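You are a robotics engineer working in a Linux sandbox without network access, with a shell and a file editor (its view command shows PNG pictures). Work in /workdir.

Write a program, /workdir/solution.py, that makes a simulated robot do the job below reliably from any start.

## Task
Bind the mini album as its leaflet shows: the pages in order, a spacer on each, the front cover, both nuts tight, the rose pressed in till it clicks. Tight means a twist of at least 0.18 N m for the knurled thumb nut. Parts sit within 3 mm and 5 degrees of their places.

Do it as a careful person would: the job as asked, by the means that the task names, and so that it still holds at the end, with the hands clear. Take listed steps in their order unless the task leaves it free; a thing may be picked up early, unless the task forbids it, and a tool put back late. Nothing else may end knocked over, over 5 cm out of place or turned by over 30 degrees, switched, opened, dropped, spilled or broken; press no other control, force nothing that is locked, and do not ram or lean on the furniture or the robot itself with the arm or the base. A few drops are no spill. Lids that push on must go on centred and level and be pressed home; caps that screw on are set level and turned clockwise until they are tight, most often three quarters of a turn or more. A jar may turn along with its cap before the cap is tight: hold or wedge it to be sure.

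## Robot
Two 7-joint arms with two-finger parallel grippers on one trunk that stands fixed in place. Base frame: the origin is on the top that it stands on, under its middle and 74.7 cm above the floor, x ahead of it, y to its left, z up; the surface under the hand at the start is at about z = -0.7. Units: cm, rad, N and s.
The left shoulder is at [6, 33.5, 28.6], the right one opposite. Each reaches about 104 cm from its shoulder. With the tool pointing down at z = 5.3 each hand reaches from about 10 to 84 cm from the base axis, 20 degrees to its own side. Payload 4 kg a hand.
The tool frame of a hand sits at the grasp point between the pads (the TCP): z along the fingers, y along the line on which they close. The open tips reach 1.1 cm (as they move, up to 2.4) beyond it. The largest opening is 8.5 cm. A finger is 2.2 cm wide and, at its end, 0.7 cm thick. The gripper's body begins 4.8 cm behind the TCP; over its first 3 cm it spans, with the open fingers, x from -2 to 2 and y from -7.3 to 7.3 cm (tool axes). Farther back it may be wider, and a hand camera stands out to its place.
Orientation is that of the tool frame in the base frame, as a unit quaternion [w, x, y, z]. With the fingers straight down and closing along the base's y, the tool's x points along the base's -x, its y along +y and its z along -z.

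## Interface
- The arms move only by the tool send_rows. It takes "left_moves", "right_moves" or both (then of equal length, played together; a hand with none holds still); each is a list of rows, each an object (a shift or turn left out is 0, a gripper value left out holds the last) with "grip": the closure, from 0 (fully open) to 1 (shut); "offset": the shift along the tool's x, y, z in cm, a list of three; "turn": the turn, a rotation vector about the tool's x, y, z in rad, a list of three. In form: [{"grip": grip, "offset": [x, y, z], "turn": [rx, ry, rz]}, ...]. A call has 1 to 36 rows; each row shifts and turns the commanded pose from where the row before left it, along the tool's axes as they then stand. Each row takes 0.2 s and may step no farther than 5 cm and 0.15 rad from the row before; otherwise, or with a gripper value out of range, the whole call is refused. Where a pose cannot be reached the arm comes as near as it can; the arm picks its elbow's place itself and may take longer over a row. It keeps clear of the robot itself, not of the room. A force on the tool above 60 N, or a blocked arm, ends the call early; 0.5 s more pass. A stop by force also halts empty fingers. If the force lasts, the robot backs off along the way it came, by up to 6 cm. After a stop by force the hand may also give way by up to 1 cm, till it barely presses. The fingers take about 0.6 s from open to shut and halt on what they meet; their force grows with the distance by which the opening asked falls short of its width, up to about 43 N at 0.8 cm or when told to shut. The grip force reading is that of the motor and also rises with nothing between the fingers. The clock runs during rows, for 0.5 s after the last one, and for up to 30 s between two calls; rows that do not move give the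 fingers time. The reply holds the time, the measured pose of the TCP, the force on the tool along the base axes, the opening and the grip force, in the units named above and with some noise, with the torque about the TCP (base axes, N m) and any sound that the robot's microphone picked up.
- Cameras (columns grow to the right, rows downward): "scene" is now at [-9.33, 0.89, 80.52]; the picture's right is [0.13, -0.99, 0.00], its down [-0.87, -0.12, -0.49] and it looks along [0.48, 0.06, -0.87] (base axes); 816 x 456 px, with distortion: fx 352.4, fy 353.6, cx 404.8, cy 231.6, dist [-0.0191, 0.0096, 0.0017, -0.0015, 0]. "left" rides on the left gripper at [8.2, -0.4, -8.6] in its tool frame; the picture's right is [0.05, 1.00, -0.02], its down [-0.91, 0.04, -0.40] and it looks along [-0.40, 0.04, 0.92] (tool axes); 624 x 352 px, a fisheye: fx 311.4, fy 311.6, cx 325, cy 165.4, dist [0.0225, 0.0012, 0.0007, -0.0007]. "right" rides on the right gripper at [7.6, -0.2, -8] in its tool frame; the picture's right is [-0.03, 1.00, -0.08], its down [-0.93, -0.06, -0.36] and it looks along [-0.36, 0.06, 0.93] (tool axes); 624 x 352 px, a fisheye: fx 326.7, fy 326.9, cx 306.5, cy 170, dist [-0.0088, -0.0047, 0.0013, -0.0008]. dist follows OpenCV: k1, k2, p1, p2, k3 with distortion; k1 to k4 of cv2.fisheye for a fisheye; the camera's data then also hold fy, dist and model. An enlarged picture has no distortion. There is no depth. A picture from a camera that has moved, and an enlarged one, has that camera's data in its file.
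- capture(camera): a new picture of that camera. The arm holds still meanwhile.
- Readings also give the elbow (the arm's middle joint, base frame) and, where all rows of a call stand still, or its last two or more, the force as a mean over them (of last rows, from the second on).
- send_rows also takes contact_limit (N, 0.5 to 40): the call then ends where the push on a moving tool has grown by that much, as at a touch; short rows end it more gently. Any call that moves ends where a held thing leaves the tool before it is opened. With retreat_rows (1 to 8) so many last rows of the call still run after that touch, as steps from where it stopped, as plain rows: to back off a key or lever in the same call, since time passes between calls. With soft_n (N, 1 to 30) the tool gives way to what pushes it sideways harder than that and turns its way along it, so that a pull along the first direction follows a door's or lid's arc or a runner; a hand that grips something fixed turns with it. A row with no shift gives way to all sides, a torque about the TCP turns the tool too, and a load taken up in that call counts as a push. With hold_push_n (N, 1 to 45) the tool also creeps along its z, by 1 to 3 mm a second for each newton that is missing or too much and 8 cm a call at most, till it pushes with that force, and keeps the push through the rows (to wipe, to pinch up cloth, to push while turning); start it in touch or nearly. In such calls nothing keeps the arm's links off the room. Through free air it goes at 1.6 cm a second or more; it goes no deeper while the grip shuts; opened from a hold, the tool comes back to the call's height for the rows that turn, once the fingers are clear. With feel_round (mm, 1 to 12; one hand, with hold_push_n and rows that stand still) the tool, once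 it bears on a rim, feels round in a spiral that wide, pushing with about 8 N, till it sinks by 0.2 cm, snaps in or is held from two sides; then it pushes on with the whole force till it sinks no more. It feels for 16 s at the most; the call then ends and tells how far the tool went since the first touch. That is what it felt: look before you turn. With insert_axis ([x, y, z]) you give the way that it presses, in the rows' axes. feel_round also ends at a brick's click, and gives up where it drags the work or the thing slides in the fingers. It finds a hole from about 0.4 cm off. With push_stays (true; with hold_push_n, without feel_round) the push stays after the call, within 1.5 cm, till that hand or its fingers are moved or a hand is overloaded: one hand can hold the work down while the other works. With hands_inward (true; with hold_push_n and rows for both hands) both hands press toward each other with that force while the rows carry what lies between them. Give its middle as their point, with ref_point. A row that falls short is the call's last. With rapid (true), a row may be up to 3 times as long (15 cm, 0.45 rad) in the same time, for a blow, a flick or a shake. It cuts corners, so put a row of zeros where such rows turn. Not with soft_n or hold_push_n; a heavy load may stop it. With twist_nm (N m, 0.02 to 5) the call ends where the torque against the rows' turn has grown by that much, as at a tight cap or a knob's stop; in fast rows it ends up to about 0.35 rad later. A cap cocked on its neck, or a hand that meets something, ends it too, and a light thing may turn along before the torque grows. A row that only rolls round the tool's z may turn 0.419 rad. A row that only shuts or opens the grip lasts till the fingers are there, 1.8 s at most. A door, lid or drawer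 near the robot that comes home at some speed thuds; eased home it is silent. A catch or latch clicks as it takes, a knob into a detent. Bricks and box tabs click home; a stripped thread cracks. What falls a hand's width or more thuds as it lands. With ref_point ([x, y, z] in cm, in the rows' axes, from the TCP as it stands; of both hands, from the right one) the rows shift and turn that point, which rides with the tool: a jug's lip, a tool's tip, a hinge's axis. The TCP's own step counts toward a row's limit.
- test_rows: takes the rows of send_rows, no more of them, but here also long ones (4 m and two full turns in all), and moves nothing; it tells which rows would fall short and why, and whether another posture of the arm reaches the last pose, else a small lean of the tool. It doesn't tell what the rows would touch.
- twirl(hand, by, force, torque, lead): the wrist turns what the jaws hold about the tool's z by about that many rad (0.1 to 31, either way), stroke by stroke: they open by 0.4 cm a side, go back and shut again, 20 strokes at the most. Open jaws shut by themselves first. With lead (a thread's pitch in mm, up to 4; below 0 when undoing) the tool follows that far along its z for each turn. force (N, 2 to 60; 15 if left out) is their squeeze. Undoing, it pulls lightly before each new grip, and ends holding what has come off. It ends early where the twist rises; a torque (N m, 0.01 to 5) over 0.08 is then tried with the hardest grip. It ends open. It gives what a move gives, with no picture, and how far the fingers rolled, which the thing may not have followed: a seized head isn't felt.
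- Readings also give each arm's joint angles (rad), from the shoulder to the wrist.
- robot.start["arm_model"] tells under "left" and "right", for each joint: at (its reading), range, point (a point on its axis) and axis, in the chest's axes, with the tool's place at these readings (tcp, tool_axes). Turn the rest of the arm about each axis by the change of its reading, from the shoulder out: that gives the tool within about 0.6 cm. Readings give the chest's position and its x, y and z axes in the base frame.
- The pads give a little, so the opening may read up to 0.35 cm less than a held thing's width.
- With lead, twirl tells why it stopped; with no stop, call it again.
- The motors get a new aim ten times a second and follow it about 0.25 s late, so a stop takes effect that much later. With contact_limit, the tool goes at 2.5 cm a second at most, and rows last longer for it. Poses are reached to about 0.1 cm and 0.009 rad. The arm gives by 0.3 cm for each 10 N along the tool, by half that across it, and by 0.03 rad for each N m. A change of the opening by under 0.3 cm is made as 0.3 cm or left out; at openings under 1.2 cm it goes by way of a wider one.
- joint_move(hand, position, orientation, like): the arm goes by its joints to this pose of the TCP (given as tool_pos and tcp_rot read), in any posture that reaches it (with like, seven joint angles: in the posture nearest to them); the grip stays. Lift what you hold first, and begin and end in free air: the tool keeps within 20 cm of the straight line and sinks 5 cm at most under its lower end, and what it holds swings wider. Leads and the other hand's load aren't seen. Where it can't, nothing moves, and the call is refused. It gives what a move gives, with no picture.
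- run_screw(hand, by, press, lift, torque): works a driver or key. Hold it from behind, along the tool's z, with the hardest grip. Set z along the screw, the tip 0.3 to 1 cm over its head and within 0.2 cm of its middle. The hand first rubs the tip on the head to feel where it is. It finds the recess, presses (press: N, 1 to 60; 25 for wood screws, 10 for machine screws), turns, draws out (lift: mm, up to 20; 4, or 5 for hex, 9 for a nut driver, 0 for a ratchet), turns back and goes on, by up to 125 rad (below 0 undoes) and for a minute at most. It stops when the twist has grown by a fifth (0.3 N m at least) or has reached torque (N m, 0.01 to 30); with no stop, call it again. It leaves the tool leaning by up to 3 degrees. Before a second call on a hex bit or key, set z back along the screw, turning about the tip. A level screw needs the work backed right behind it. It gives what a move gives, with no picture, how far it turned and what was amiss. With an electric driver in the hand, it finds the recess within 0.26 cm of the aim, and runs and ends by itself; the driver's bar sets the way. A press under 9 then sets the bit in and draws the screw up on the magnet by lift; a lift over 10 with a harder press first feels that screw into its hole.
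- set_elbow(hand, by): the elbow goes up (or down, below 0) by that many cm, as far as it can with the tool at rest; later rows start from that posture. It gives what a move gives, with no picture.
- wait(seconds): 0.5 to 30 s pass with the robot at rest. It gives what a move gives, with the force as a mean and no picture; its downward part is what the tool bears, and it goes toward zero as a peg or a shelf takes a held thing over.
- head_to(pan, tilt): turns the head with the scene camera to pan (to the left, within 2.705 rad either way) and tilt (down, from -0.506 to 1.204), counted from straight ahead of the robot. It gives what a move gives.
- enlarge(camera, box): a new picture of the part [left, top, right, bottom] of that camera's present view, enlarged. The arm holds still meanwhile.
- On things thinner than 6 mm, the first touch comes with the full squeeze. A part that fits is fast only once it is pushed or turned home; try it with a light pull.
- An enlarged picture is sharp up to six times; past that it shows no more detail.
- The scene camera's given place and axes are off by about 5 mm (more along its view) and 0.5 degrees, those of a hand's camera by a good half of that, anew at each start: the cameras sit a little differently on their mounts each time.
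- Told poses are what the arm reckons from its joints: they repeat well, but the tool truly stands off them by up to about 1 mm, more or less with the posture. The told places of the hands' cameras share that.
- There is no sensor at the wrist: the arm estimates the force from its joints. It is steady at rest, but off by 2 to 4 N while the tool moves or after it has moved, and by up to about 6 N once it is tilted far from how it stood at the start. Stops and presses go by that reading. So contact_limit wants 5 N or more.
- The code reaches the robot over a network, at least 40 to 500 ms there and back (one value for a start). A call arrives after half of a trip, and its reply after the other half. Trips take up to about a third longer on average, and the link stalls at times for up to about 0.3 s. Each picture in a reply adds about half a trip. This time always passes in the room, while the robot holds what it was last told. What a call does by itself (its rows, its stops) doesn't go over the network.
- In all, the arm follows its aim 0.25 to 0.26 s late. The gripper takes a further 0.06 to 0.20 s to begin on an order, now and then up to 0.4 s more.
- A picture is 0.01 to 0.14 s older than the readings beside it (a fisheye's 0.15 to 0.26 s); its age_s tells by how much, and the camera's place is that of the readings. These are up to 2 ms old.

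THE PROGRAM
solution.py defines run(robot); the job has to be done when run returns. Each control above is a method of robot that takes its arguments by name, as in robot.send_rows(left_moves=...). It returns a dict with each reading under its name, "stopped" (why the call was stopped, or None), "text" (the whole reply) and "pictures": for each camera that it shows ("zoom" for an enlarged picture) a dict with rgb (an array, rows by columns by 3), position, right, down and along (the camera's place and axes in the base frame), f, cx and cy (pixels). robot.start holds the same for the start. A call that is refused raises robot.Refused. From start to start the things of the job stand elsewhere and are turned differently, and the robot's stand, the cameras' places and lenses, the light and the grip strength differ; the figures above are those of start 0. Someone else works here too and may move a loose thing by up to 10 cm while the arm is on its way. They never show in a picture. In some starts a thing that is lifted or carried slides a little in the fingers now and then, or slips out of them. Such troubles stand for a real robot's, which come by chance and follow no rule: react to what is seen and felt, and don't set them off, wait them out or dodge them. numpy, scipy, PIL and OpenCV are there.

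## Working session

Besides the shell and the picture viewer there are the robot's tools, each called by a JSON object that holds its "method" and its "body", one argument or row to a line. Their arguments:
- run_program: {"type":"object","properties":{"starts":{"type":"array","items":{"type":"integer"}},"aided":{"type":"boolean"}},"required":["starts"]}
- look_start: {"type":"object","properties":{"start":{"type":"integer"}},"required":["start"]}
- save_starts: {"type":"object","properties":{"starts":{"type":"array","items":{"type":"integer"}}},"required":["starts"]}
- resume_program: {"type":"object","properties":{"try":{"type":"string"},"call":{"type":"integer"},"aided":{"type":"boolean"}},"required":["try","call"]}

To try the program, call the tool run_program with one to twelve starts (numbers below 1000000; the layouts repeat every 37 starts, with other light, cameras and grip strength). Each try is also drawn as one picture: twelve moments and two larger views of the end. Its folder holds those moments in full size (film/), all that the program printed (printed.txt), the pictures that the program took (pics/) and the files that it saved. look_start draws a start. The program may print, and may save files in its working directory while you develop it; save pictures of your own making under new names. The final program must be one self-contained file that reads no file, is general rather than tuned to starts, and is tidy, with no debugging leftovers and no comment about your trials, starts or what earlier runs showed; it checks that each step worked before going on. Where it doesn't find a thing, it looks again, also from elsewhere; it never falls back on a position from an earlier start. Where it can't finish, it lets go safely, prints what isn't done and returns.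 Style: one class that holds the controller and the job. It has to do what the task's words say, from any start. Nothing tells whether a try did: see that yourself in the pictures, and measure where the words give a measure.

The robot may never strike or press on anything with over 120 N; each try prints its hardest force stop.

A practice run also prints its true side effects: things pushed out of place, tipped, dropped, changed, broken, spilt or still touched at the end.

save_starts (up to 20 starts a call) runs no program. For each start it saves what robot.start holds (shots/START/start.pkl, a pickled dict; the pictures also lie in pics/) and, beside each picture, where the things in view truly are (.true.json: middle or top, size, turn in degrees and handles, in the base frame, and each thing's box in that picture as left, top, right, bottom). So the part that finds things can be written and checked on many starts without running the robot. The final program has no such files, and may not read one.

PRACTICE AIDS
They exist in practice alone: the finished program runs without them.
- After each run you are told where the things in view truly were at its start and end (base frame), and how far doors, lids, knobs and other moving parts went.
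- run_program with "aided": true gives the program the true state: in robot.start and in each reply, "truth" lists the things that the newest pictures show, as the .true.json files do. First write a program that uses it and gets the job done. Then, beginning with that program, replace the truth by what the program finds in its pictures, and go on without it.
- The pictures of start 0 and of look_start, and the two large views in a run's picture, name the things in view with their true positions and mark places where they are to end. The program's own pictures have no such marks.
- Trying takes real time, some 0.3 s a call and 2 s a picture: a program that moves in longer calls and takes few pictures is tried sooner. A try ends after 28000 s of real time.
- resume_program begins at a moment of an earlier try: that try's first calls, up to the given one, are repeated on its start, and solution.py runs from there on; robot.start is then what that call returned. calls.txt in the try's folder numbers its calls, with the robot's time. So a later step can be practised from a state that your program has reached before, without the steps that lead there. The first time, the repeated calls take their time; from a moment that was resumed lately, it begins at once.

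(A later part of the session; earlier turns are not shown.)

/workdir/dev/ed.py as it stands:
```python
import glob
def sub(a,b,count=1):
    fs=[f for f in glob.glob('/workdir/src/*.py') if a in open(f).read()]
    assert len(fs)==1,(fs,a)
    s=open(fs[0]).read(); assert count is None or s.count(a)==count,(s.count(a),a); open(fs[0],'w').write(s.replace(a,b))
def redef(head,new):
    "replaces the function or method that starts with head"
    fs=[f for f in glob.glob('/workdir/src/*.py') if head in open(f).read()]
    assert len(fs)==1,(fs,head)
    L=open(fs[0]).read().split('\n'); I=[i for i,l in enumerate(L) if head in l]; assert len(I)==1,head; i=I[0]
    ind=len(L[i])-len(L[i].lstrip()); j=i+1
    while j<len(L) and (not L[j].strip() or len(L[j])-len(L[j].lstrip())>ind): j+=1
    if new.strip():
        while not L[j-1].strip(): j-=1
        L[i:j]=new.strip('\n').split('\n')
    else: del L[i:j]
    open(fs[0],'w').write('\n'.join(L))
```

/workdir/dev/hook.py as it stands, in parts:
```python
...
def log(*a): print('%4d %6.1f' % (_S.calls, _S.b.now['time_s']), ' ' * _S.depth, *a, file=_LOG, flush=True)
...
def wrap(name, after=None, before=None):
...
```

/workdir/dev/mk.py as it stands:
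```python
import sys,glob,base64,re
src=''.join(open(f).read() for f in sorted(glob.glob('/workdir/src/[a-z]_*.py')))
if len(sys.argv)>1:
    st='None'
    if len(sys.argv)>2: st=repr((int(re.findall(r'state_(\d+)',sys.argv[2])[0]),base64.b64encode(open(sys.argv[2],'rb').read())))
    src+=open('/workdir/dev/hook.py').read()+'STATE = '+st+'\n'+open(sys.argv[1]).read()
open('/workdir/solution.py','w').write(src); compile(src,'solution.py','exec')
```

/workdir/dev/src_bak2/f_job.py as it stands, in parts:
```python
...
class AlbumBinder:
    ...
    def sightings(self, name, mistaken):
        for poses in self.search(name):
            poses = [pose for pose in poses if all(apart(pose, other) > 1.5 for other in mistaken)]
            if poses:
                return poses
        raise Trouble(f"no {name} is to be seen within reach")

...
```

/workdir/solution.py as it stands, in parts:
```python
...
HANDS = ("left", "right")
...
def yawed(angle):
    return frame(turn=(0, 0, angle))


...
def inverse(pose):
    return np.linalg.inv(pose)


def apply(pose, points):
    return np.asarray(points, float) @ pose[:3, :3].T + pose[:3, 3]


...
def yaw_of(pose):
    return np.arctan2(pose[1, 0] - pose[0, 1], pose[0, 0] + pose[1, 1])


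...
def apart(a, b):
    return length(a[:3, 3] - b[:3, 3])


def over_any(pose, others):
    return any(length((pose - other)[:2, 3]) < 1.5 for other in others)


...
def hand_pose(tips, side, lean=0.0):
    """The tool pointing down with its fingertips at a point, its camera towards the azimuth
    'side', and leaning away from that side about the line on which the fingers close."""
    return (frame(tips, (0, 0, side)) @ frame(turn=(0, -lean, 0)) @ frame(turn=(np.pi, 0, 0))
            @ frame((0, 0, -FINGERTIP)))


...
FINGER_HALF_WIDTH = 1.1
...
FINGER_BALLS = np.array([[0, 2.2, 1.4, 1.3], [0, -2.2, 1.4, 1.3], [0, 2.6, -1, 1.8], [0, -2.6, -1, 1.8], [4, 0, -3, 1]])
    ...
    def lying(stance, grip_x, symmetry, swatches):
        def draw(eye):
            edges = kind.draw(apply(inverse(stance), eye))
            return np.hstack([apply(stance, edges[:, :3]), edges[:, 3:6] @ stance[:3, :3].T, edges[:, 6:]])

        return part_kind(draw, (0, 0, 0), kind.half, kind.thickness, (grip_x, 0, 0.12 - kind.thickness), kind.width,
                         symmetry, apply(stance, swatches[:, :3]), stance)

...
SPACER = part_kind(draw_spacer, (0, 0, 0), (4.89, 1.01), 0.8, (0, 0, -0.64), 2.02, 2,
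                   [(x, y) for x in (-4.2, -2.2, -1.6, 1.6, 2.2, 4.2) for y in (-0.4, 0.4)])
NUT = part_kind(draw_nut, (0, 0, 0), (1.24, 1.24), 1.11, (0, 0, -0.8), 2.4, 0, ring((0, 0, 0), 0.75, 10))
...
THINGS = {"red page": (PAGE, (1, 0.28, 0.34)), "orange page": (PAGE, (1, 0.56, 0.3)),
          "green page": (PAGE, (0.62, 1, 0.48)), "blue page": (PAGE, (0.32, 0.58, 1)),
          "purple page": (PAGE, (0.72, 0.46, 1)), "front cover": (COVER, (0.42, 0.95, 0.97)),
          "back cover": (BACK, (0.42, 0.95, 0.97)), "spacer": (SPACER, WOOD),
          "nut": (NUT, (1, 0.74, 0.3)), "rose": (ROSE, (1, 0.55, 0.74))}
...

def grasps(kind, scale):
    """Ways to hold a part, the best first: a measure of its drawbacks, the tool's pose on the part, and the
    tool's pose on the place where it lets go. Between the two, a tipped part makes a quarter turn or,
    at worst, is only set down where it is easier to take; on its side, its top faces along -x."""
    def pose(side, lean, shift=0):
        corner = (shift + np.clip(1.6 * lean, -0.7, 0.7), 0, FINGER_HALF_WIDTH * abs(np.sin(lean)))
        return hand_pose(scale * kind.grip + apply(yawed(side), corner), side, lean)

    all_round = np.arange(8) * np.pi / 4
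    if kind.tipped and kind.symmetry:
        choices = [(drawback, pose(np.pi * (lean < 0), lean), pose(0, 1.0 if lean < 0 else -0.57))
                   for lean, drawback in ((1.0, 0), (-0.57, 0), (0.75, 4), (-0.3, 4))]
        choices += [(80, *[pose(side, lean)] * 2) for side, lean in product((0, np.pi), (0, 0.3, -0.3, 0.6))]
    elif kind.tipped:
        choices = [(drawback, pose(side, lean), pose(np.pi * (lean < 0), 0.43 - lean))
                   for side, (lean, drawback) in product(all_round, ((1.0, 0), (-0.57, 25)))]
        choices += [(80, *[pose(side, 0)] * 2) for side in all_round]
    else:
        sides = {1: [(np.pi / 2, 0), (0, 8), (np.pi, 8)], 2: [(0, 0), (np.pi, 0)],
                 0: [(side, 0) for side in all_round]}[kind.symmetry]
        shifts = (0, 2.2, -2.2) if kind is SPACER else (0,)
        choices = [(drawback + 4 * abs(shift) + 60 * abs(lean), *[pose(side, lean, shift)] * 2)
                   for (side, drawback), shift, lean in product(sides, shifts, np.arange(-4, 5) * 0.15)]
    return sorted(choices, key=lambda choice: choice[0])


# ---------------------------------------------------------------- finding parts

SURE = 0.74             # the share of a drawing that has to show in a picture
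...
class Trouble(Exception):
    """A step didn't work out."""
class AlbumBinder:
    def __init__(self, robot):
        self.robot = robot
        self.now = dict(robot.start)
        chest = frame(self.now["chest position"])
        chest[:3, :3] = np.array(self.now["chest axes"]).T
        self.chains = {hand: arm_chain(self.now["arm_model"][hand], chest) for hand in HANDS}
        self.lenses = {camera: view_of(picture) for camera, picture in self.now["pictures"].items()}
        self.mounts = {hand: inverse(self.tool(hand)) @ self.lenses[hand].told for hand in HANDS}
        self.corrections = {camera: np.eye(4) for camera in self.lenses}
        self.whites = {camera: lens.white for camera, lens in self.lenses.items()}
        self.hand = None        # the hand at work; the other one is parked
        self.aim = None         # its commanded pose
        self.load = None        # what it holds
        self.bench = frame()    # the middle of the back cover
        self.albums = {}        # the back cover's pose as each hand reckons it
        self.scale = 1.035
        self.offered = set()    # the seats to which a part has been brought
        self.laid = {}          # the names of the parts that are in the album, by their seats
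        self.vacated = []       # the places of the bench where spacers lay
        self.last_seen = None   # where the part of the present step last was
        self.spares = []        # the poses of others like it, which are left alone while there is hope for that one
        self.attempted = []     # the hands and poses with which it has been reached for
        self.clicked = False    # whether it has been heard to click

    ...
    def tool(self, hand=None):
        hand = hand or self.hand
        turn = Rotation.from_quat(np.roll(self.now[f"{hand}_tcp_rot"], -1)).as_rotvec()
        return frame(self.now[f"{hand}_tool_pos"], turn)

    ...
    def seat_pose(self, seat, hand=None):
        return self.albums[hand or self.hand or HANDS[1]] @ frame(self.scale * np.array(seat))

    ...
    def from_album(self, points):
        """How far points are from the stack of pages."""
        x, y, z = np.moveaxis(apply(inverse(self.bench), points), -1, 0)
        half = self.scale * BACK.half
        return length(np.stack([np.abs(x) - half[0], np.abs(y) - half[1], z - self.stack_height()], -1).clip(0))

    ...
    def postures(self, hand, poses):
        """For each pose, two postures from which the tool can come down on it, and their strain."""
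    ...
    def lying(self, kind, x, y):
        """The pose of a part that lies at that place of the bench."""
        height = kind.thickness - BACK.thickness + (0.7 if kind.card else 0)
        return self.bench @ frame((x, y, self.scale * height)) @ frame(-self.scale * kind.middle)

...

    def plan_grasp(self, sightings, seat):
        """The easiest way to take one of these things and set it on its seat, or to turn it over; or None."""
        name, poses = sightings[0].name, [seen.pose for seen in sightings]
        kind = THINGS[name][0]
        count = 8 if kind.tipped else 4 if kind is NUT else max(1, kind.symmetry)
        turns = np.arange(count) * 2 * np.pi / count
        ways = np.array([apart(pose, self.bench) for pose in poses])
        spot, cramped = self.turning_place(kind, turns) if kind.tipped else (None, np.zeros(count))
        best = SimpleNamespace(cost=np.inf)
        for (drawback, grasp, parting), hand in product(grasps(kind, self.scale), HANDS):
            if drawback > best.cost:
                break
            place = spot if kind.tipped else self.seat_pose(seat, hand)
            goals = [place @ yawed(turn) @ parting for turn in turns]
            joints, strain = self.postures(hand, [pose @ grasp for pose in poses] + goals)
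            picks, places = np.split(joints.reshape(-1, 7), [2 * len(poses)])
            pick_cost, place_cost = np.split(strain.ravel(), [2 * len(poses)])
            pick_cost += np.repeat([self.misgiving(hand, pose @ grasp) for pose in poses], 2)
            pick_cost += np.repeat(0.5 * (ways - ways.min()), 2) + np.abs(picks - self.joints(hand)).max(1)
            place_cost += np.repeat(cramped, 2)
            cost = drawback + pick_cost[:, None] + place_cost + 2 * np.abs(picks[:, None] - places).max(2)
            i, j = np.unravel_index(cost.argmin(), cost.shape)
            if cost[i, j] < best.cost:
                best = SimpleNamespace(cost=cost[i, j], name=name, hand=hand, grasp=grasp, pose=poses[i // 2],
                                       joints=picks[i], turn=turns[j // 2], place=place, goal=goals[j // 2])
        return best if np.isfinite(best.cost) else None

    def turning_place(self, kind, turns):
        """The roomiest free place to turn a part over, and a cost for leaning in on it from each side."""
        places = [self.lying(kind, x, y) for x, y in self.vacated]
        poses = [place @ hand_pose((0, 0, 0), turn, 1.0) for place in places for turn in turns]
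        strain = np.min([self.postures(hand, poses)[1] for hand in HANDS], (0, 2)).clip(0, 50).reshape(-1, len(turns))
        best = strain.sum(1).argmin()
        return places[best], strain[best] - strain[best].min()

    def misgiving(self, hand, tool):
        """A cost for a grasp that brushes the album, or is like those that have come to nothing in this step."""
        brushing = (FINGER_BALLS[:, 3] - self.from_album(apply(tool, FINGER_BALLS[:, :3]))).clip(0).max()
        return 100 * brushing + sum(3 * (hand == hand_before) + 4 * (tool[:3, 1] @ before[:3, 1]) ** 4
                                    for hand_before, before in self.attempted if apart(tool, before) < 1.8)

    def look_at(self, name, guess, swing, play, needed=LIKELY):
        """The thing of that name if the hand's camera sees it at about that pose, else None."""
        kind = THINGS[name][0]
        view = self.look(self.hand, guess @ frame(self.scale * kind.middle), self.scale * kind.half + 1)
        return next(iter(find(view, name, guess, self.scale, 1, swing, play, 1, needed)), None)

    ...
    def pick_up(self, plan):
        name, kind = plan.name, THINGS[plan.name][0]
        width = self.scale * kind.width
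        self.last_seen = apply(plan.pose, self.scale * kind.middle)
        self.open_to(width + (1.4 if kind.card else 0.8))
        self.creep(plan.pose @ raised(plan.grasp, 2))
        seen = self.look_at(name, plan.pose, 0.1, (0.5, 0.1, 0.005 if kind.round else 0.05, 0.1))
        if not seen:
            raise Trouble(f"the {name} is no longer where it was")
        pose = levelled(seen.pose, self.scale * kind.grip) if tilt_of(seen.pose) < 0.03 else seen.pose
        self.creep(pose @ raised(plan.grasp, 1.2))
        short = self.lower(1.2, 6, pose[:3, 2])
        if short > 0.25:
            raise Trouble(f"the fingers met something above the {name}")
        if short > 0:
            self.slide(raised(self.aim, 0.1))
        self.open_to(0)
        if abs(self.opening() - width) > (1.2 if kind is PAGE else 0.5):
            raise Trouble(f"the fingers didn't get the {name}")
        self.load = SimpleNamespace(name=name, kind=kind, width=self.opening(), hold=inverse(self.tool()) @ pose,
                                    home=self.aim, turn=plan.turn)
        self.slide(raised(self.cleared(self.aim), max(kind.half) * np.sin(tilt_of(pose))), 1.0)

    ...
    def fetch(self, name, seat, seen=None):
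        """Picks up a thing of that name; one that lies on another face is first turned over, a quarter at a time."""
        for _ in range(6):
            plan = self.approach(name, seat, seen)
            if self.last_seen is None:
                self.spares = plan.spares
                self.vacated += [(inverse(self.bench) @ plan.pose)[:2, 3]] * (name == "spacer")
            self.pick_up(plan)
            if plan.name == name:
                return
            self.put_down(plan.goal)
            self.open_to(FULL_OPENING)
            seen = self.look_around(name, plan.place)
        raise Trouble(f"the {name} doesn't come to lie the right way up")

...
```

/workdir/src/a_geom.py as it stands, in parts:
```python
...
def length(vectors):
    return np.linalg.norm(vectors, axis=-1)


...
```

View /workdir/dev/a.png

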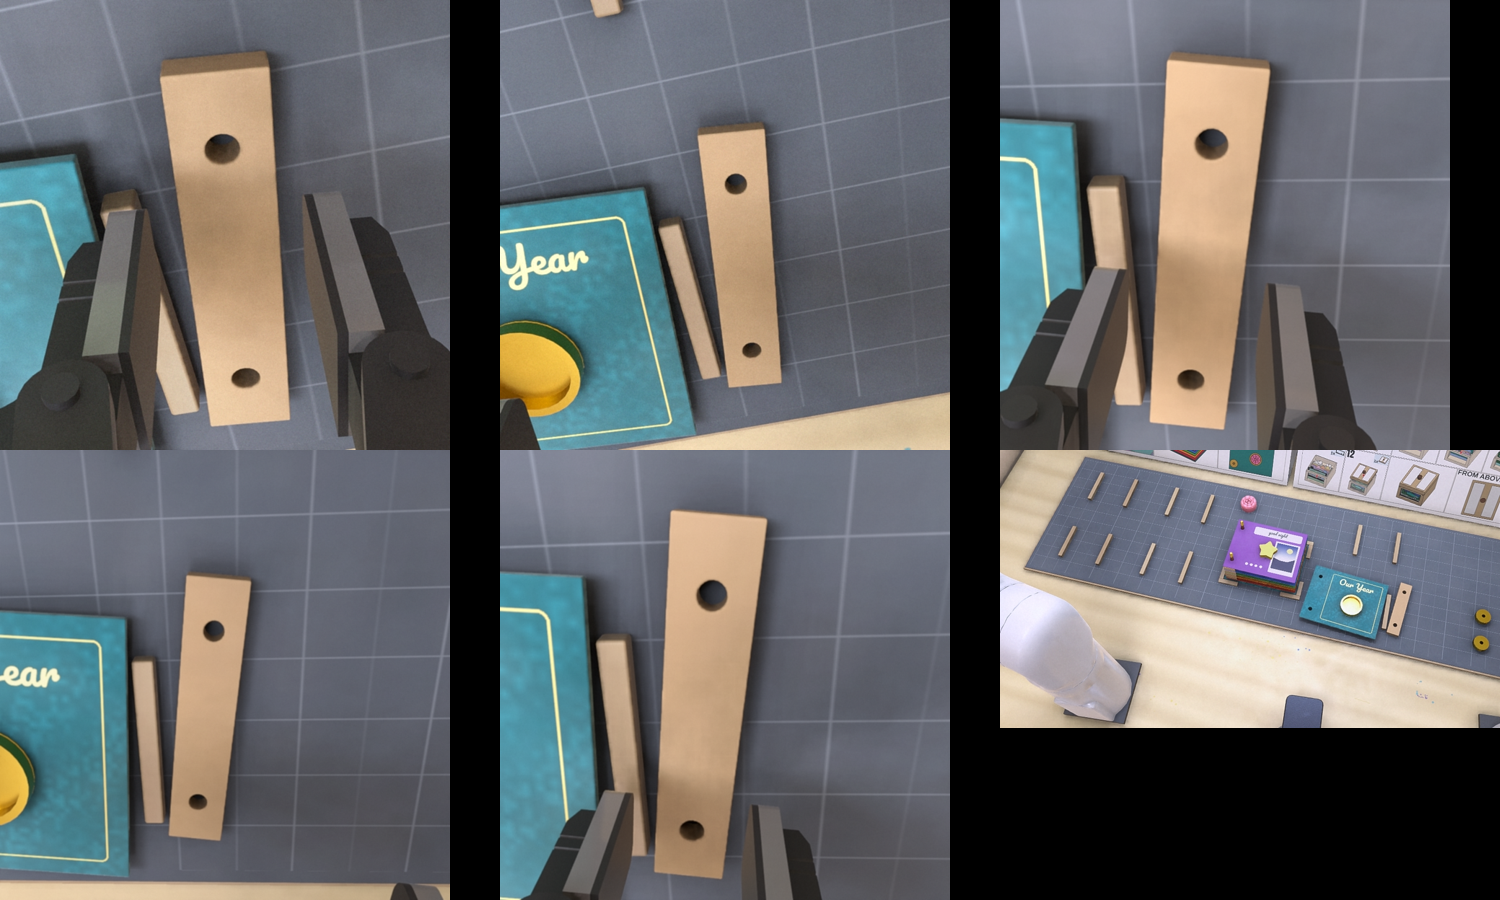

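```bash
cd /workdir && cp solution.py dev/solution_v1_clean.py && cp -r src dev/src_bak7 && python3 - <<'E'
exec(open('dev/ed.py').read())
redef("def grasps(kind, scale):",'''
def grasps(kind, scale):
    """Ways to hold a part, the best first: a measure of its drawbacks, the tool's pose on the part and, unless
    the part can go to its seat so, the tool's pose on a free place where it lets go. Between the two, the part
    makes a quarter turn or is only moved to where it is easier to take. On its side, its top faces along -x."""
    def pose(side, lean, shift=0):
        corner = (shift + np.clip(1.6 * lean, -0.7, 0.7), 0, FINGER_HALF_WIDTH * abs(np.sin(lean)))
        return hand_pose(scale * kind.grip + apply(yawed(side), corner), side, lean)

    all_round = np.arange(8) * np.pi / 4
    if kind.tipped and kind.symmetry:
        choices = [(drawback, pose(np.pi * (lean < 0), lean), pose(0, 1.0 if lean < 0 else -0.57))
                   for lean, drawback in ((1.0, 0), (-0.57, 0), (0.75, 4), (-0.3, 4))]
        choices += [(80, *[pose(side, lean)] * 2) for side, lean in product((0, np.pi), (0, 0.3, -0.3, 0.6))]
    elif kind.tipped:
        choices = [(drawback, pose(side, lean), pose(np.pi * (lean < 0), 0.43 - lean))
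                   for side, (lean, drawback) in product(all_round, ((1.0, 0), (-0.57, 25)))]
        choices += [(80, *[pose(side, 0)] * 2) for side in all_round]
    else:
        sides = {1: [(np.pi / 2, 0), (0, 8), (np.pi, 8)], 2: [(0, 0), (np.pi, 0)],
                 0: [(side, 0) for side in all_round]}[kind.symmetry]
        shifts, ends = ((0, 2.2, -2.2), (4.7, -4.7)) if kind is SPACER else ((0,), ())
        choices = [(drawback + 4 * abs(shift) + 60 * abs(lean), pose(side, lean, shift), None)
                   for (side, drawback), shift, lean in product(sides, shifts, np.arange(-4, 5) * 0.15)]
        choices += [(20 + 60 * abs(lean), *[pose(side, lean, scale * end)] * 2)
                    for (side, _), end, lean in product(sides, ends, (0, 0.2, -0.2))]
    return sorted(choices, key=lambda choice: choice[0])
''')
redef("def plan_grasp(self, sightings, seat):",'''
    def plan_grasp(self, sightings, seat):
        """The easiest way to take one of these things and set it on its seat, or first on a free place; or None."""
        name, poses = sightings[0].name, [seen.pose for seen in sightings]
        kind = THINGS[name][0]
        count = 8 if kind.tipped else 4 if kind is NUT else max(1, kind.symmetry)
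        turns = np.arange(count) * 2 * np.pi / count
        ways = np.array([apart(pose, self.bench) for pose in poses])
        awkward = self.vacated and (kind.tipped or kind is SPACER and self.blocked)
        spot, cramped = self.free_place(kind, turns) if awkward else (None, np.zeros(count))
        choices = [choice for choice in grasps(kind, self.scale) if awkward or choice[2] is None]
        best = SimpleNamespace(cost=np.inf)
        for (drawback, grasp, parting), hand in product(choices, HANDS):
            if drawback > best.cost:
                break
            direct = parting is None
            place = self.seat_pose(seat, hand) if direct else spot
            goals = [place @ yawed(turn) @ (grasp if direct else parting) for turn in turns]
            joints, strain = self.postures(hand, [pose @ grasp for pose in poses] + goals)
            picks, places = np.split(joints.reshape(-1, 7), [2 * len(poses)])
            pick_cost, place_cost = np.split(strain.ravel(), [2 * len(poses)])
            pick_cost += np.repeat([self.misgiving(hand, pose @ grasp) for pose in poses], 2)
            pick_cost += np.repeat(0.5 * (ways - ways.min()), 2) + np.abs(picks - self.joints(hand)).max(1)
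            place_cost += np.repeat(cramped, 2) * (not direct)
            cost = drawback + pick_cost[:, None] + place_cost + 2 * np.abs(picks[:, None] - places).max(2)
            i, j = np.unravel_index(cost.argmin(), cost.shape)
            if cost[i, j] < best.cost:
                best = SimpleNamespace(cost=cost[i, j], name=name, hand=hand, grasp=grasp, pose=poses[i // 2],
                                       joints=picks[i], direct=direct, turn=turns[j // 2], place=place,
                                       goal=goals[j // 2])
        return best if np.isfinite(best.cost) else None
''')
redef("def turning_place(self, kind, turns):",'''
    def free_place(self, kind, turns):
        """The roomiest free place to set a part down, and a cost for leaning in on it from each side."""
        places = [self.lying(kind, *pose[:2, 3]) @ yawed(yaw_of(pose)) for pose in inverse(self.bench) @ self.vacated]
        poses = [place @ hand_pose((0, 0, 0), turn, 1.0) for place in places for turn in turns]
        strain = np.min([self.postures(hand, poses)[1] for hand in HANDS], (0, 2)).clip(0, 50).reshape(-1, len(turns))
        best = strain.sum(1).argmin()
        return places[best], strain[best] - strain[best].min()
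''')
redef("def misgiving(self, hand, tool):",'''
    def misgiving(self, hand, tool):
        """A cost for a grasp that brushes the album, or is like those that have come to nothing."""
        def likeness(before):
            return (apart(tool, before) < 1.8) * (tool[:3, 1] @ before[:3, 1]) ** 4

        brushing = (FINGER_BALLS[:, 3] - self.from_album(apply(tool, FINGER_BALLS[:, :3]))).clip(0).max()
        return (100 * brushing + 40 * sum(map(likeness, self.blocked))
                + sum(4 * likeness(before) + 3 * (hand == hand_before and apart(tool, before) < 1.8)
                      for hand_before, before in self.attempted))
''')
sub('''        if short > 0.25:
            raise Trouble(f"the fingers met something above the {name}")''','''        if short > 0.25:
            self.blocked.append(pose @ plan.grasp)
            self.vacated = [place for place in self.vacated if not over_any(place, [pose])]
            raise Trouble(f"the fingers met something beside the {name}")''')
sub('''self.vacated += [(inverse(self.bench) @ plan.pose)[:2, 3]] * (name == "spacer")
            self.pick_up(plan)
            if plan.name == name:''','''self.vacated += [plan.pose] * (name == "spacer" and not over_any(plan.pose, self.blocked))
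            self.pick_up(plan)
            if plan.direct:''')
sub('''"""Picks up a thing of that name; one that lies on another face is first turned over, a quarter at a time."""''',
    '''"""Picks up a thing of that name. One that lies on another face is first turned over, a quarter at a time,
        and one that is hemmed in is first moved to a free place."""''')
sub('''        self.vacated = []       # the places of the bench where spacers lay
''','''        self.vacated = []       # the poses in which spacers lay with room round them
        self.blocked = []       # the tool's poses in grasps for which the fingers have found no room
''')
E
awk 'length>120' src/*.py; grep -n "vacated\|turning_place" dev/hook.py dev/drop.py dev/full.py src/*.py; cat dev/hook.py; cat dev/drop.py
```

```text
src/f_job.py:40:        self.vacated = []       # the poses in which spacers lay with room round them
src/f_job.py:384:        awkward = self.vacated and (kind.tipped or kind is SPACER and self.blocked)
src/f_job.py:410:        places = [self.lying(kind, *pose[:2, 3]) @ yawed(yaw_of(pose)) for pose in inverse(self.bench) @ self.vacated]
src/f_job.py:490:            self.vacated = [place for place in self.vacated if not over_any(place, [pose])]
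src/f_job.py:513:                self.vacated += [plan.pose] * (name == "spacer" and not over_any(plan.pose, self.blocked))


# ================= development hooks
import pickle, time, base64, functools
np.set_printoptions(precision=3, suppress=True, linewidth=200)
_LOG = open('log.txt', 'w'); _S = SimpleNamespace(calls=0, pics=0, depth=0, b=None, store=[])
def log(*a): print('%4d %6.1f' % (_S.calls, _S.b.now['time_s']), ' ' * _S.depth, *a, file=_LOG, flush=True)
def P(p, ref=None):
    if p is None: return 'None'
    if ref is not None: p = inverse(ref) @ p
    return '%s %s' % (np.round(p[:3, 3], 2), np.round(turn_of(p), 3))
def wrap(name, after=None, before=None):
    if not hasattr(AlbumBinder, name): return
    f = getattr(AlbumBinder, name)
    def g(self, *a, **k):
        if before: before(self, *a, **k)
        try: r = f(self, *a, **k)
        except Trouble as t:
            if not getattr(t, 'seen', 0): t.seen = 1; log('TROUBLE in', name, t)
            raise
        if after: after(self, r, *a, **k)
        return r
    setattr(AlbumBinder, name, g)
def _call(self, r, control, **k):
    _S.calls += 1
    ex = [l for l in r['text'].split('\n') if not l.startswith(('left_', 'right_', 'chest', 'head', 'time_s', 'hardest')) and 'joints allow' not in l]
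    if ex and control not in ('enlarge', 'capture', 'head_to'): log(control, [e[:230] for e in ex], self.hand and self.now[self.hand + '_ft_force'])
    if self.hand and self.albums and control in ('send_rows', 'joint_move'):
        B = apply(inverse(self.bench), forward(self.chains[self.hand], self.joints())[1][0]); x, y, z = B.T
        g = np.minimum(SIDE_WALLS - np.abs(y), np.maximum((LEAFLET_FOOT - x) * np.cos(LEAFLET_LEAN) + z * np.sin(LEAFLET_LEAN), z - LEAFLET_TOP)) - BALL_RADII
        if g.min() < 0.5: log('FORCED ROOM %.1f ball %d' % (g.min(), g.argmin()))
def _look(self, v, camera, *a, **k):
    v.id = _S.pics; _S.pics += 1
    pic = dict(self.now['pictures']['zoom']); cv2.imwrite('v%03d.png' % v.id, pic.pop('rgb')[:, :, ::-1])
    _S.store.append(dict(pic=pic, camera=camera, corr=self.corrections[camera], white=self.whites[camera], scale=self.scale, call=_S.calls,
                         tool=self.hand and self.tool(), opening=self.hand and self.opening(), fits=[], truth=self.now.get('truth'), albums=dict(self.albums)))
_fit = fit
_KN = {id(v): k for k, v in list(globals().items()) if isinstance(v, SimpleNamespace) and hasattr(v, 'draw')}
_KN.update({id(THINGS[n][0]): n for f in FACES for n in f[1:]})
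def fit(view, kind, pose, *a, **k):
    r = _fit(view, kind, pose, *a, **k)
    _S.store[view.id]['fits'].append((_KN[id(kind)], r[0], float(r[1]), pose))
    if _KN[id(kind)] in ('POSTS',) and (len(_S.store[view.id]['fits'])<2 or r[1]>0.55): log('fit v%d' % view.id, _KN[id(kind)], '%.2f' % r[1], P(r[0], pose))
    return r
def shares(): return sorted([round(f[2], 2) for f in _S.store[-1]['fits']])[::-1][:3]
wrap('call', _call); wrap('look', _look)
wrap('look_at', lambda s, r, name, guess, *a, **k: log('look_at v%d' % (_S.pics - 1), name, shares(), P(r and r.pose, guess), '| album:', P(r and r.pose, s.albums[s.hand])))
wrap('look_around', lambda s, r, name, guess: log('look_at v%d' % (_S.pics - 1), r.name if r else name, shares(), P(r and r.pose, guess), '| album:', P(r and r.pose, s.albums[s.hand]), 'MOVED face' if r and r.name != name else ''))
wrap('plan_grasp', lambda s, r, poses, *a, **k: log('plan NONE', [(p.name, P(p.pose)) for p in poses]) if r is None else log('plan', len(poses), 'FORCED turn of ' + r.name if THINGS[r.name][0].tipped else '', r.hand, 'cost %.1f side %.2f lean %.2f shift %.1f turn %.2f' % (r.cost, np.arctan2(r.grasp[1,0],r.grasp[0,0]), np.arcsin(r.grasp[2,0]), r.grasp[0,3]-s.scale*THINGS[r.name][0].grip[0], r.turn), P(r.pose, s.albums[r.hand])))
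wrap('lower', lambda s, r, d, *a, **k: log('lower %.2f short %.2f' % (d, r), s.now[s.hand + '_ft_force'], 'err', (s.tool() - s.aim)[:3, 3]))
wrap('open_to', lambda s, r, o: o == 0 and log('shut', s.opening(), s.now[s.hand + '_grip_force'], s.now[s.hand + '_ft_force']))
wrap('swing', lambda s, r, q, *a: np.abs(s.joints() - q).max() > 0.25 and log('swing off', s.joints() - q))
wrap('read_leaflet', lambda s, r: log(r))
wrap('find_album', lambda s, r: log('album', P(s.bench), s.scale))
wrap('calibrate', lambda s, r: [log('cal', h, P(s.corrections[h]), P(s.albums[h]), '%.4f' % s.scale, s.whites[h]) for h in HANDS])
def checkpoint(b, tag):
    log('==== checkpoint', tag, 'cpu %.0f' % time.process_time())
    d = {k: v for k, v in b.__dict__.items() if k not in ('robot', 'view', 'now', 'lenses')}
    if b.load: d['load'] = SimpleNamespace(**{**b.load.__dict__, 'kind': None})
    d['now'] = {k: v for k, v in b.now.items() if k not in ('pictures', 'truth')}
    d['lenses'] = {c: SimpleNamespace(**{**l.__dict__, 'rgb': l.rgb[:, :, :0], 'hidden': None}) for c, l in b.lenses.items()}
    pickle.dump(d, open('state_%d.pkl' % _S.calls, 'wb'))
def binder(robot, state=None):
    if state is None: b = AlbumBinder(robot)
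    else:
        b = AlbumBinder.__new__(AlbumBinder); b.__dict__.update(pickle.loads(base64.b64decode(state[1]))); b.robot = robot
        b.now.update(robot.start); _S.calls = state[0]
        if b.load: b.load.kind = THINGS[b.load.name][0]
    _S.b = b
    return b
def run(robot):
    try: experiment(binder(robot, STATE))
    finally: pickle.dump(_S.store, open('store.pkl', 'wb'))
def truths(b, *names):
    for t in b.now.get('truth', []):
        if t['name'].startswith(names): log('   truth', {k: v for k, v in t.items() if k not in ('box', 'size')})

wrap('pick_up'); wrap('fetch'); wrap('lay_in'); wrap('tighten'); wrap('press_rose')
def _ws(b,r,name,out):
    if b.last_seen is not None:
        key={'nut':'knurl','rose':'resin','spacer':'spine','front cover':'album front'}.get(name,name.split()[0])
        log('FORCED search v%d'%(_S.pics-1),[(s.name,'%.2f'%s.share) for s in r],[(apply(inverse(b.bench),t['centre']).round(1).tolist(),t['tilt']) for t in b.now.get('truth',[]) if t['name'].startswith(key) and (t['tilt']>2 or length((t['centre']-b.last_seen)[:2])<6)])
wrap('whereabouts',_ws)
def _truths(b):
    T=[t for t in b.now.get('truth',[]) if t['name'].startswith(('knurl','album front','resin')) and t['centre'][2]>b.bench[2,3]+3]
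    return [(t['name'][:5],t['centre'],t['yaw'],t['foot_top_z'],t['tilt']) for t in T]
def _roll(b,r,o,a):
    h=b.hand; log('roll %.1f %.2f -> %.2f'%(o,a,r),'q7 %.2f q3 %.2f'%(b.joints()[6],b.joints()[2]),'w',b.opening(),b.now[h+'_grip_force'],'F',b.now[h+'_ft_force'],'Tz',b.twist(),'tips',np.round(apply(inverse(b.albums[h])@b.tool(),(0,0,FINGERTIP)),2),'room %.1f'%b.clearance(h)(forward(b.chains[h],b.joints())[1]).min())
wrap('roll',_roll)
wrap('is_tight',lambda b,r,*a: log('is_tight',r,b.twist()))
wrap('push',lambda b,r,*a,**k: log('push',a,k,b.now[b.hand+'_ft_force'],'tips',np.round(apply(inverse(b.albums[b.hand])@b.tool(),(0,0,FINGERTIP)),2),b.clicked))
wrap('release',lambda b,r: abs((b.tool()-b.aim)[2,3])>0.15 and log('AIM OFF',(b.tool()-b.aim)[:3,3]))
wrap('inspect',lambda b,r,name,seat,*a: (name in('nut','rose') or r is None) and log('inspect',name,P(r),_truths(b)))
wrap('press_on',lambda b,r,*a: log('push: press_on',a,'%.2f'%r))
_n=[0]
wrap('thread',lambda b,r,*a: _n[0]>1 and log('catch: threaded at try',_n[0]),lambda b,*a: _n.__setitem__(0,0))
wrap('line_up',lambda b,r,g: (_n.__setitem__(0,_n[0]+1), log('lined up',P(b.tool()@b.load.hold,g))))
def experiment(b):
    if STATE is None: b.order=b.persist(b.survey); b.k=0
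    steps=b.steps(b.order)
    try:
        for b.k in range(b.k,len(steps)):
            if SKIP(b.k,steps[b.k][0]): continue
            checkpoint(b,'%d %s %s'%(b.k,steps[b.k][0],time.strftime('%H:%M:%S')))
            b.persist(*steps[b.k][1:])
    except Trouble as t: log('GIVING UP',t); print('GIVING UP',t)
    checkpoint(b,'end '+time.strftime('%H:%M:%S')); b.stand_clear()
SKIP=lambda k,w: False
_D=SimpleNamespace(k=-1,n=0,rng=None)
def _drop(b,goal):
    if _D.rng is None: _D.rng=np.random.default_rng(int(abs(b.bench[0,3])*1e4))
    name=b.load.name
    if _D.k!=b.k: _D.k=b.k; _D.n=2 if name in('nut','rose') else int(_D.rng.random()<0.35)
    if _D.n<=0: return
    _D.n-=1; f=_D.rng.uniform(0,0.85)
    over=raised(goal,1.5)@inverse(b.load.hold); q,s=b.postures(b.hand,[over]); q=q[0][(s[0]+2*np.abs(q[0]-b.joints()).max(-1)).argmin()]
    mid=b.joints()+f*(q-b.joints()); T=forward(b.chains[b.hand],mid)[0][0]
    T=frame((*T[:2,3],b.aim[2,3]+f*(over-b.aim)[2,3]))@yawed(yaw_of(T@inverse(b.aim)))@frame(turn=turn_of(b.aim)+_D.rng.normal(0,0.05,3))
    try: b.go_over([T],[b.hand])
    except Trouble:
        if not b.load: raise
    log('FORCED drop of',name,'%.2f'%f,P(b.tool()@b.load.hold,b.bench))
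    d=(over-b.aim)[:3,3]*(1,1,0); d=d/length(d)*_D.rng.uniform(0.1,1.0)@b.aim[:3,:3]
    rows=rows_of([d]*4,[np.zeros(3)]*4); rows[0].update(grip_row(b.load.width+0.5)); b.play(rows); r=b.play([grip_row(0)]); b.arrived(r,b.tool())
wrap('carry_beside',None,_drop)
```

```bash
cd /workdir && cat dev/full.py > dev/hem.py && cat >> dev/hem.py <<'E'
_H=SimpleNamespace(k=-1,natural=False)
def _hem(b,sightings,seat):
    _H.natural=length(b.bench[:2,3]-(33.7,10.2))<0.5
    if _H.natural or sightings[0].name!='spacer' or _H.k==b.k: return
    _H.k=b.k
    shifts=(0,) if b.k in (1,5) else (0,2.2,-2.2)
    b.blocked=[s.pose@hand_pose(b.scale*SPACER.grip+(x,0,0),0) for s in sightings for x in shifts]
    log('FORCED block',shifts)
wrap('plan_grasp',None,_hem)
def _vac(b,r,plan):
    if not _H.natural and plan.name=='spacer' and not b.vacated: b.vacated.append(plan.pose)
wrap('pick_up',_vac)
SKIP=lambda k,w: k>9 and not _H.natural
E
python3 dev/mk.py dev/hem.py
```

```text
(no output)
```

{"method": "run_program", "body": {
  "starts": [202,200,204,208,210],
  "aided": true
}}

```text
start 202: the program ran to its end; ended at 1133 s after 635 calls; force stops 0; side effects: none; picture: runs/032_start202/film.png
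truly, at the start (base frame, cm): red album page middle [32.2, 45.5, 1.4], turned -95.0 degrees; spine spacer middle [40.6, -20.9, 0.5], turned 89.0 degrees; orange album page middle [44.0, 28.0, 1.4], turned -95.0 degrees; spine spacer middle [38.4, -26.1, 0.5], turned 73.0 degrees; green album page middle [40.6, -9.1, 1.4], turned -95.0 degrees; spine spacer middle [37.3, -30.7, 0.5], turned 71.0 degrees; blue album page middle [45.5, 44.3, 1.4], turned -95.0 degrees; spine spacer middle [27.9, -17.6, 0.5], turned -100.0 degrees; purple album page middle [30.7, 29.3, 1.4], turned -95.0 degrees; spine spacer middle [25.7, -24.6, 0.5], turned 85.0 degrees; album front cover middle [27.5, -5.5, 1.5], turned -100.0 degrees; knurled thumb nut middle [28.2, -28.9, 0.7], turned 55.0 degrees; knurled thumb nut middle [23.2, -28.4, 0.7], turned -149.0 degrees; resin rose middle [45.8, 15.9, 1.0], turned -95.0 degrees; light box leaflet middle [60.0, -14.8, 13.2], turned -95.0 degrees; album leaflet middle [64.1, 30.0, 13.2], turned -95.0 degrees
truly, at the end (base frame, cm): red album page middle [33.7, 10.2, 0.9], turned -95.0 degrees; spine spacer middle [34.3, 15.5, 2.1], turned 85.0 degrees; orange album page middle [33.8, 10.2, 1.9], turned -95.0 degrees; spine spacer middle [34.2, 15.6, 4.1], turned 85.0 degrees; green album page middle [33.8, 10.2, 3.0], turned -95.0 degrees; spine spacer middle [34.3, 15.5, 5.1], turned 84.0 degrees; blue album page middle [33.8, 10.2, 4.0], turned -95.0 degrees; spine spacer middle [34.2, 15.5, 1.0], turned -95.0 degrees; purple album page middle [33.8, 10.2, 5.0], turned -95.0 degrees; spine spacer middle [34.2, 15.6, 3.1], turned 85.0 degrees; album front cover middle [33.8, 10.2, 6.2], turned -95.0 degrees; knurled thumb nut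 middle [37.6, 15.2, 6.5], turned -31.0 degrees; knurled thumb nut middle [30.9, 15.9, 6.5], turned 34.0 degrees; resin rose middle [32.9, 8.9, 7.0], turned -96.0 degrees
Trying again: the spacer is no longer where it was.

start 200: the program ran to its end; ended at 836 s after 452 calls; force stops 0; side effects: none; picture: runs/032_start200/film.png
truly, at the start (base frame, cm): red album page middle [23.5, 48.6, 1.6], turned -89.0 degrees; spine spacer middle [37.6, -17.0, 0.8], turned -96.0 degrees; orange album page middle [36.9, 32.7, 1.6], turned -89.0 degrees; spine spacer middle [37.0, -21.5, 0.8], turned 98.0 degrees; green album page middle [37.3, -4.1, 1.6], turned -89.0 degrees; spine spacer middle [36.6, -28.0, 0.8], turned 71.0 degrees; blue album page middle [36.8, 48.8, 1.6], turned -89.0 degrees; spine spacer middle [25.7, -14.1, 0.8], turned 100.0 degrees; purple album page middle [23.7, 32.6, 1.6], turned -89.0 degrees; spine spacer middle [25.1, -19.5, 0.8], turned 85.0 degrees; album front cover middle [25.6, -3.3, 1.7], turned -91.0 degrees; knurled thumb nut middle [29.1, -24.8, 0.9], turned -87.0 degrees; knurled thumb nut middle [22.9, -26.0, 0.9], turned 29.0 degrees; resin rose middle [39.9, 20.9, 1.2], turned -89.0 degrees; album leaflet middle [56.6, 39.0, 13.7], turned -88.0 degrees; light box leaflet middle [57.3, -8.0, 13.7], turned -89.0 degrees
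truly, at the end (base frame, cm): red album page middle [28.6, 14.2, 1.2], turned -90.0 degrees; spine spacer middle [28.6, 19.4, 2.3], turned -90.0 degrees; orange album page middle [28.6, 14.2, 2.1], turned -90.0 degrees; spine spacer middle [28.5, 19.4, 4.4], turned 91.0 degrees; green album page middle [28.7, 14.2, 3.1], turned -89.0 degrees; spine spacer middle [28.6, 19.4, 5.4], turned 91.0 degrees; blue album page middle [28.6, 14.2, 4.1], turned -89.0 degrees; spine spacer middle [28.5, 19.5, 1.3], turned 91.0 degrees; purple album page middle [28.6, 14.1, 5.1], turned -90.0 degrees; spine spacer middle [28.6, 19.4, 3.3], turned 91.0 degrees; album front cover middle [25.6, -3.3, 1.7], turned -91.0 degrees; knurled thumb nut middle [29.1, -24.8, 0.9], turned -87.0 degrees; knurled thumb nut middle [22.9, -26.0, 0.9], turned 29.0 degrees; resin rose middle [39.9, 20.9, 1.2], turned -89.0 degrees

start 204: the program ran to its end; ended at 714 s after 448 calls; force stops 0; side effects: none; picture: runs/032_start204/film.png
truly, at the start (base frame, cm): red album page middle [34.1, 40.5, 1.6], turned -100.0 degrees; spine spacer middle [38.2, -23.8, 0.8], turned 63.0 degrees; orange album page middle [44.2, 22.8, 1.6], turned -100.0 degrees; spine spacer middle [33.9, -29.3, 0.8], turned 87.0 degrees; green album page middle [38.1, -12.9, 1.6], turned -100.0 degrees; spine spacer middle [33.8, -34.2, 0.8], turned 92.0 degrees; blue album page middle [46.9, 38.3, 1.6], turned -100.0 degrees; spine spacer middle [23.4, -21.7, 0.8], turned 80.0 degrees; purple album page middle [31.4, 25.0, 1.6], turned -100.0 degrees; spine spacer middle [22.5, -26.7, 0.8], turned 85.0 degrees; album front cover middle [25.2, -10.7, 1.7], turned -100.0 degrees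; knurled thumb nut middle [23.7, -30.6, 1.0], turned -31.0 degrees; knurled thumb nut middle [16.4, -29.6, 1.0], turned 108.0 degrees; resin rose middle [45.0, 10.9, 1.3], turned -100.0 degrees; light box leaflet middle [57.1, -20.6, 12.3], turned -100.0 degrees; album leaflet middle [63.6, 25.8, 12.3], turned -97.0 degrees
truly, at the end (base frame, cm): red album page middle [32.9, 6.4, 1.2], turned -100.0 degrees; spine spacer middle [33.7, 11.5, 2.4], turned 80.0 degrees; orange album page middle [32.9, 6.3, 2.2], turned -100.0 degrees; spine spacer middle [33.7, 11.4, 4.4], turned 80.0 degrees; green album page middle [32.9, 6.3, 3.2], turned -100.0 degrees; spine spacer middle [33.8, 11.4, 5.4], turned 80.0 degrees; blue album page middle [32.9, 6.3, 4.1], turned -100.0 degrees; spine spacer middle [33.8, 11.5, 1.3], turned 80.0 degrees; purple album page middle [32.9, 6.4, 5.1], turned -100.0 degrees; spine spacer middle [33.7, 11.5, 3.4], turned 80.0 degrees; album front cover middle [25.2, -10.7, 1.7], turned -100.0 degrees; knurled thumb nut middle [23.7, -30.6, 1.0], turned -31.0 degrees; knurled thumb nut middle [16.4, -29.6, 1.0], turned 108.0 degrees; resin rose middle [45.0, 10.9, 1.3], turned -100.0 degrees

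start 208: the program ran to its end; ended at 798 s after 482 calls; force stops 0; side effects: none; picture: runs/032_start208/film.png
truly, at the start (base frame, cm): red album page middle [26.3, 31.8, 1.1], turned -84.0 degrees; spine spacer middle [46.3, -31.9, 0.3], turned -95.0 degrees; orange album page middle [41.0, 17.2, 1.1], turned -84.0 degrees; spine spacer middle [46.3, -36.8, 0.3], turned 103.0 degrees; green album page middle [44.6, -19.3, 1.1], turned -84.0 degrees; spine spacer middle [47.6, -40.5, 0.3], turned -70.0 degrees; blue album page middle [39.4, 33.1, 1.1], turned -84.0 degrees; spine spacer middle [31.8, -32.3, 0.3], turned 95.0 degrees; purple album page middle [27.9, 15.9, 1.1], turned -84.0 degrees; spine spacer middle [34.1, -37.5, 0.3], turned 104.0 degrees; album front cover middle [31.7, -19.6, 1.2], turned -81.0 degrees; knurled thumb nut middle [36.4, -40.6, 0.4], turned 85.0 degrees; knurled thumb nut middle [26.9, -45.1, 0.4], turned 107.0 degrees; resin rose middle [45.0, 5.8, 0.8], turned -84.0 degrees; light box leaflet middle [64.9, -21.5, 11.9], turned -84.0 degrees; album leaflet middle [59.7, 22.5, 11.9], turned -83.0 degrees
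truly, at the end (base frame, cm): red album page middle [34.4, -1.9, 0.7], turned -84.0 degrees; spine spacer middle [34.0, 3.3, 1.9], turned -84.0 degrees; orange album page middle [34.4, -1.9, 1.7], turned -85.0 degrees; spine spacer middle [34.0, 3.3, 3.9], turned 96.0 degrees; green album page middle [34.5, -1.9, 2.7], turned -84.0 degrees; spine spacer middle [33.9, 3.3, 5.0], turned 96.0 degrees; blue album page middle [34.4, -1.9, 3.7], turned -84.0 degrees; spine spacer middle [33.9, 3.3, 0.8], turned 96.0 degrees; purple album page middle [34.4, -1.9, 4.7], turned -84.0 degrees; spine spacer middle [33.9, 3.3, 2.9], turned 95.0 degrees; album front cover middle [31.7, -19.6, 1.2], turned -81.0 degrees; knurled thumb nut middle [36.4, -40.8, 0.4], turned 85.0 degrees; knurled thumb nut middle [26.9, -45.1, 0.4], turned 107.0 degrees; resin rose middle [45.0, 5.8, 0.8], turned -84.0 degrees
Trying again: the fingers met something beside the spacer.
Trying again: the spacer has slipped out of the fingers.

start 210: the program ran to its end; ended at 648 s after 457 calls; force stops 0; side effects: none; picture: runs/032_start210/film.png
truly, at the start (base frame, cm): red album page middle [22.2, 31.3, 1.4], turned -80.0 degrees; spine spacer middle [47.0, -30.6, 0.5], turned 99.0 degrees; orange album page middle [38.0, 18.0, 1.4], turned -80.0 degrees; spine spacer middle [47.6, -35.1, 0.5], turned 104.0 degrees; green album page middle [44.5, -17.8, 1.4], turned -80.0 degrees; spine spacer middle [48.4, -39.9, 0.5], turned 115.0 degrees; blue album page middle [35.1, 33.7, 1.4], turned -80.0 degrees; spine spacer middle [33.5, -32.1, 0.5], turned 99.0 degrees; purple album page middle [25.1, 15.7, 1.4], turned -80.0 degrees; spine spacer middle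 [33.2, -36.8, 0.5], turned 93.0 degrees; album front cover middle [31.9, -19.6, 1.5], turned -81.0 degrees; knurled thumb nut middle [39.6, -39.9, 0.7], turned 44.0 degrees; knurled thumb nut middle [33.0, -41.0, 0.7], turned 61.0 degrees; resin rose middle [42.8, 7.1, 1.0], turned -80.0 degrees; light box leaflet middle [65.0, -18.4, 12.4], turned -80.0 degrees; album work board middle [34.8, -1.1, 0.1], turned -80.0 degrees
truly, at the end (base frame, cm): red album page middle [33.0, -1.4, 0.9], turned -80.0 degrees; spine spacer middle [32.1, 3.7, 4.1], turned 100.0 degrees; orange album page middle [33.0, -1.4, 1.9], turned -80.0 degrees; spine spacer middle [32.1, 3.7, 3.1], turned 100.0 degrees; green album page middle [33.0, -1.4, 2.9], turned -80.0 degrees; spine spacer middle [32.1, 3.7, 5.2], turned -80.0 degrees; blue album page middle [33.0, -1.4, 3.9], turned -80.0 degrees; spine spacer middle [32.0, 3.7, 1.1], turned 101.0 degrees; purple album page middle [33.1, -1.5, 4.9], turned -80.0 degrees; spine spacer middle [32.0, 3.7, 2.1], turned 100.0 degrees; album front cover middle [31.9, -19.6, 1.5], turned -81.0 degrees; knurled thumb nut middle [39.7, -39.9, 0.7], turned 45.0 degrees; knurled thumb nut middle [33.0, -41.0, 0.7], turned 61.0 degrees; resin rose middle [42.8, 7.1, 1.0], turned -80.0 degrees
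Trying again: joint_move was refused: it found no way there; nothing moved.
```

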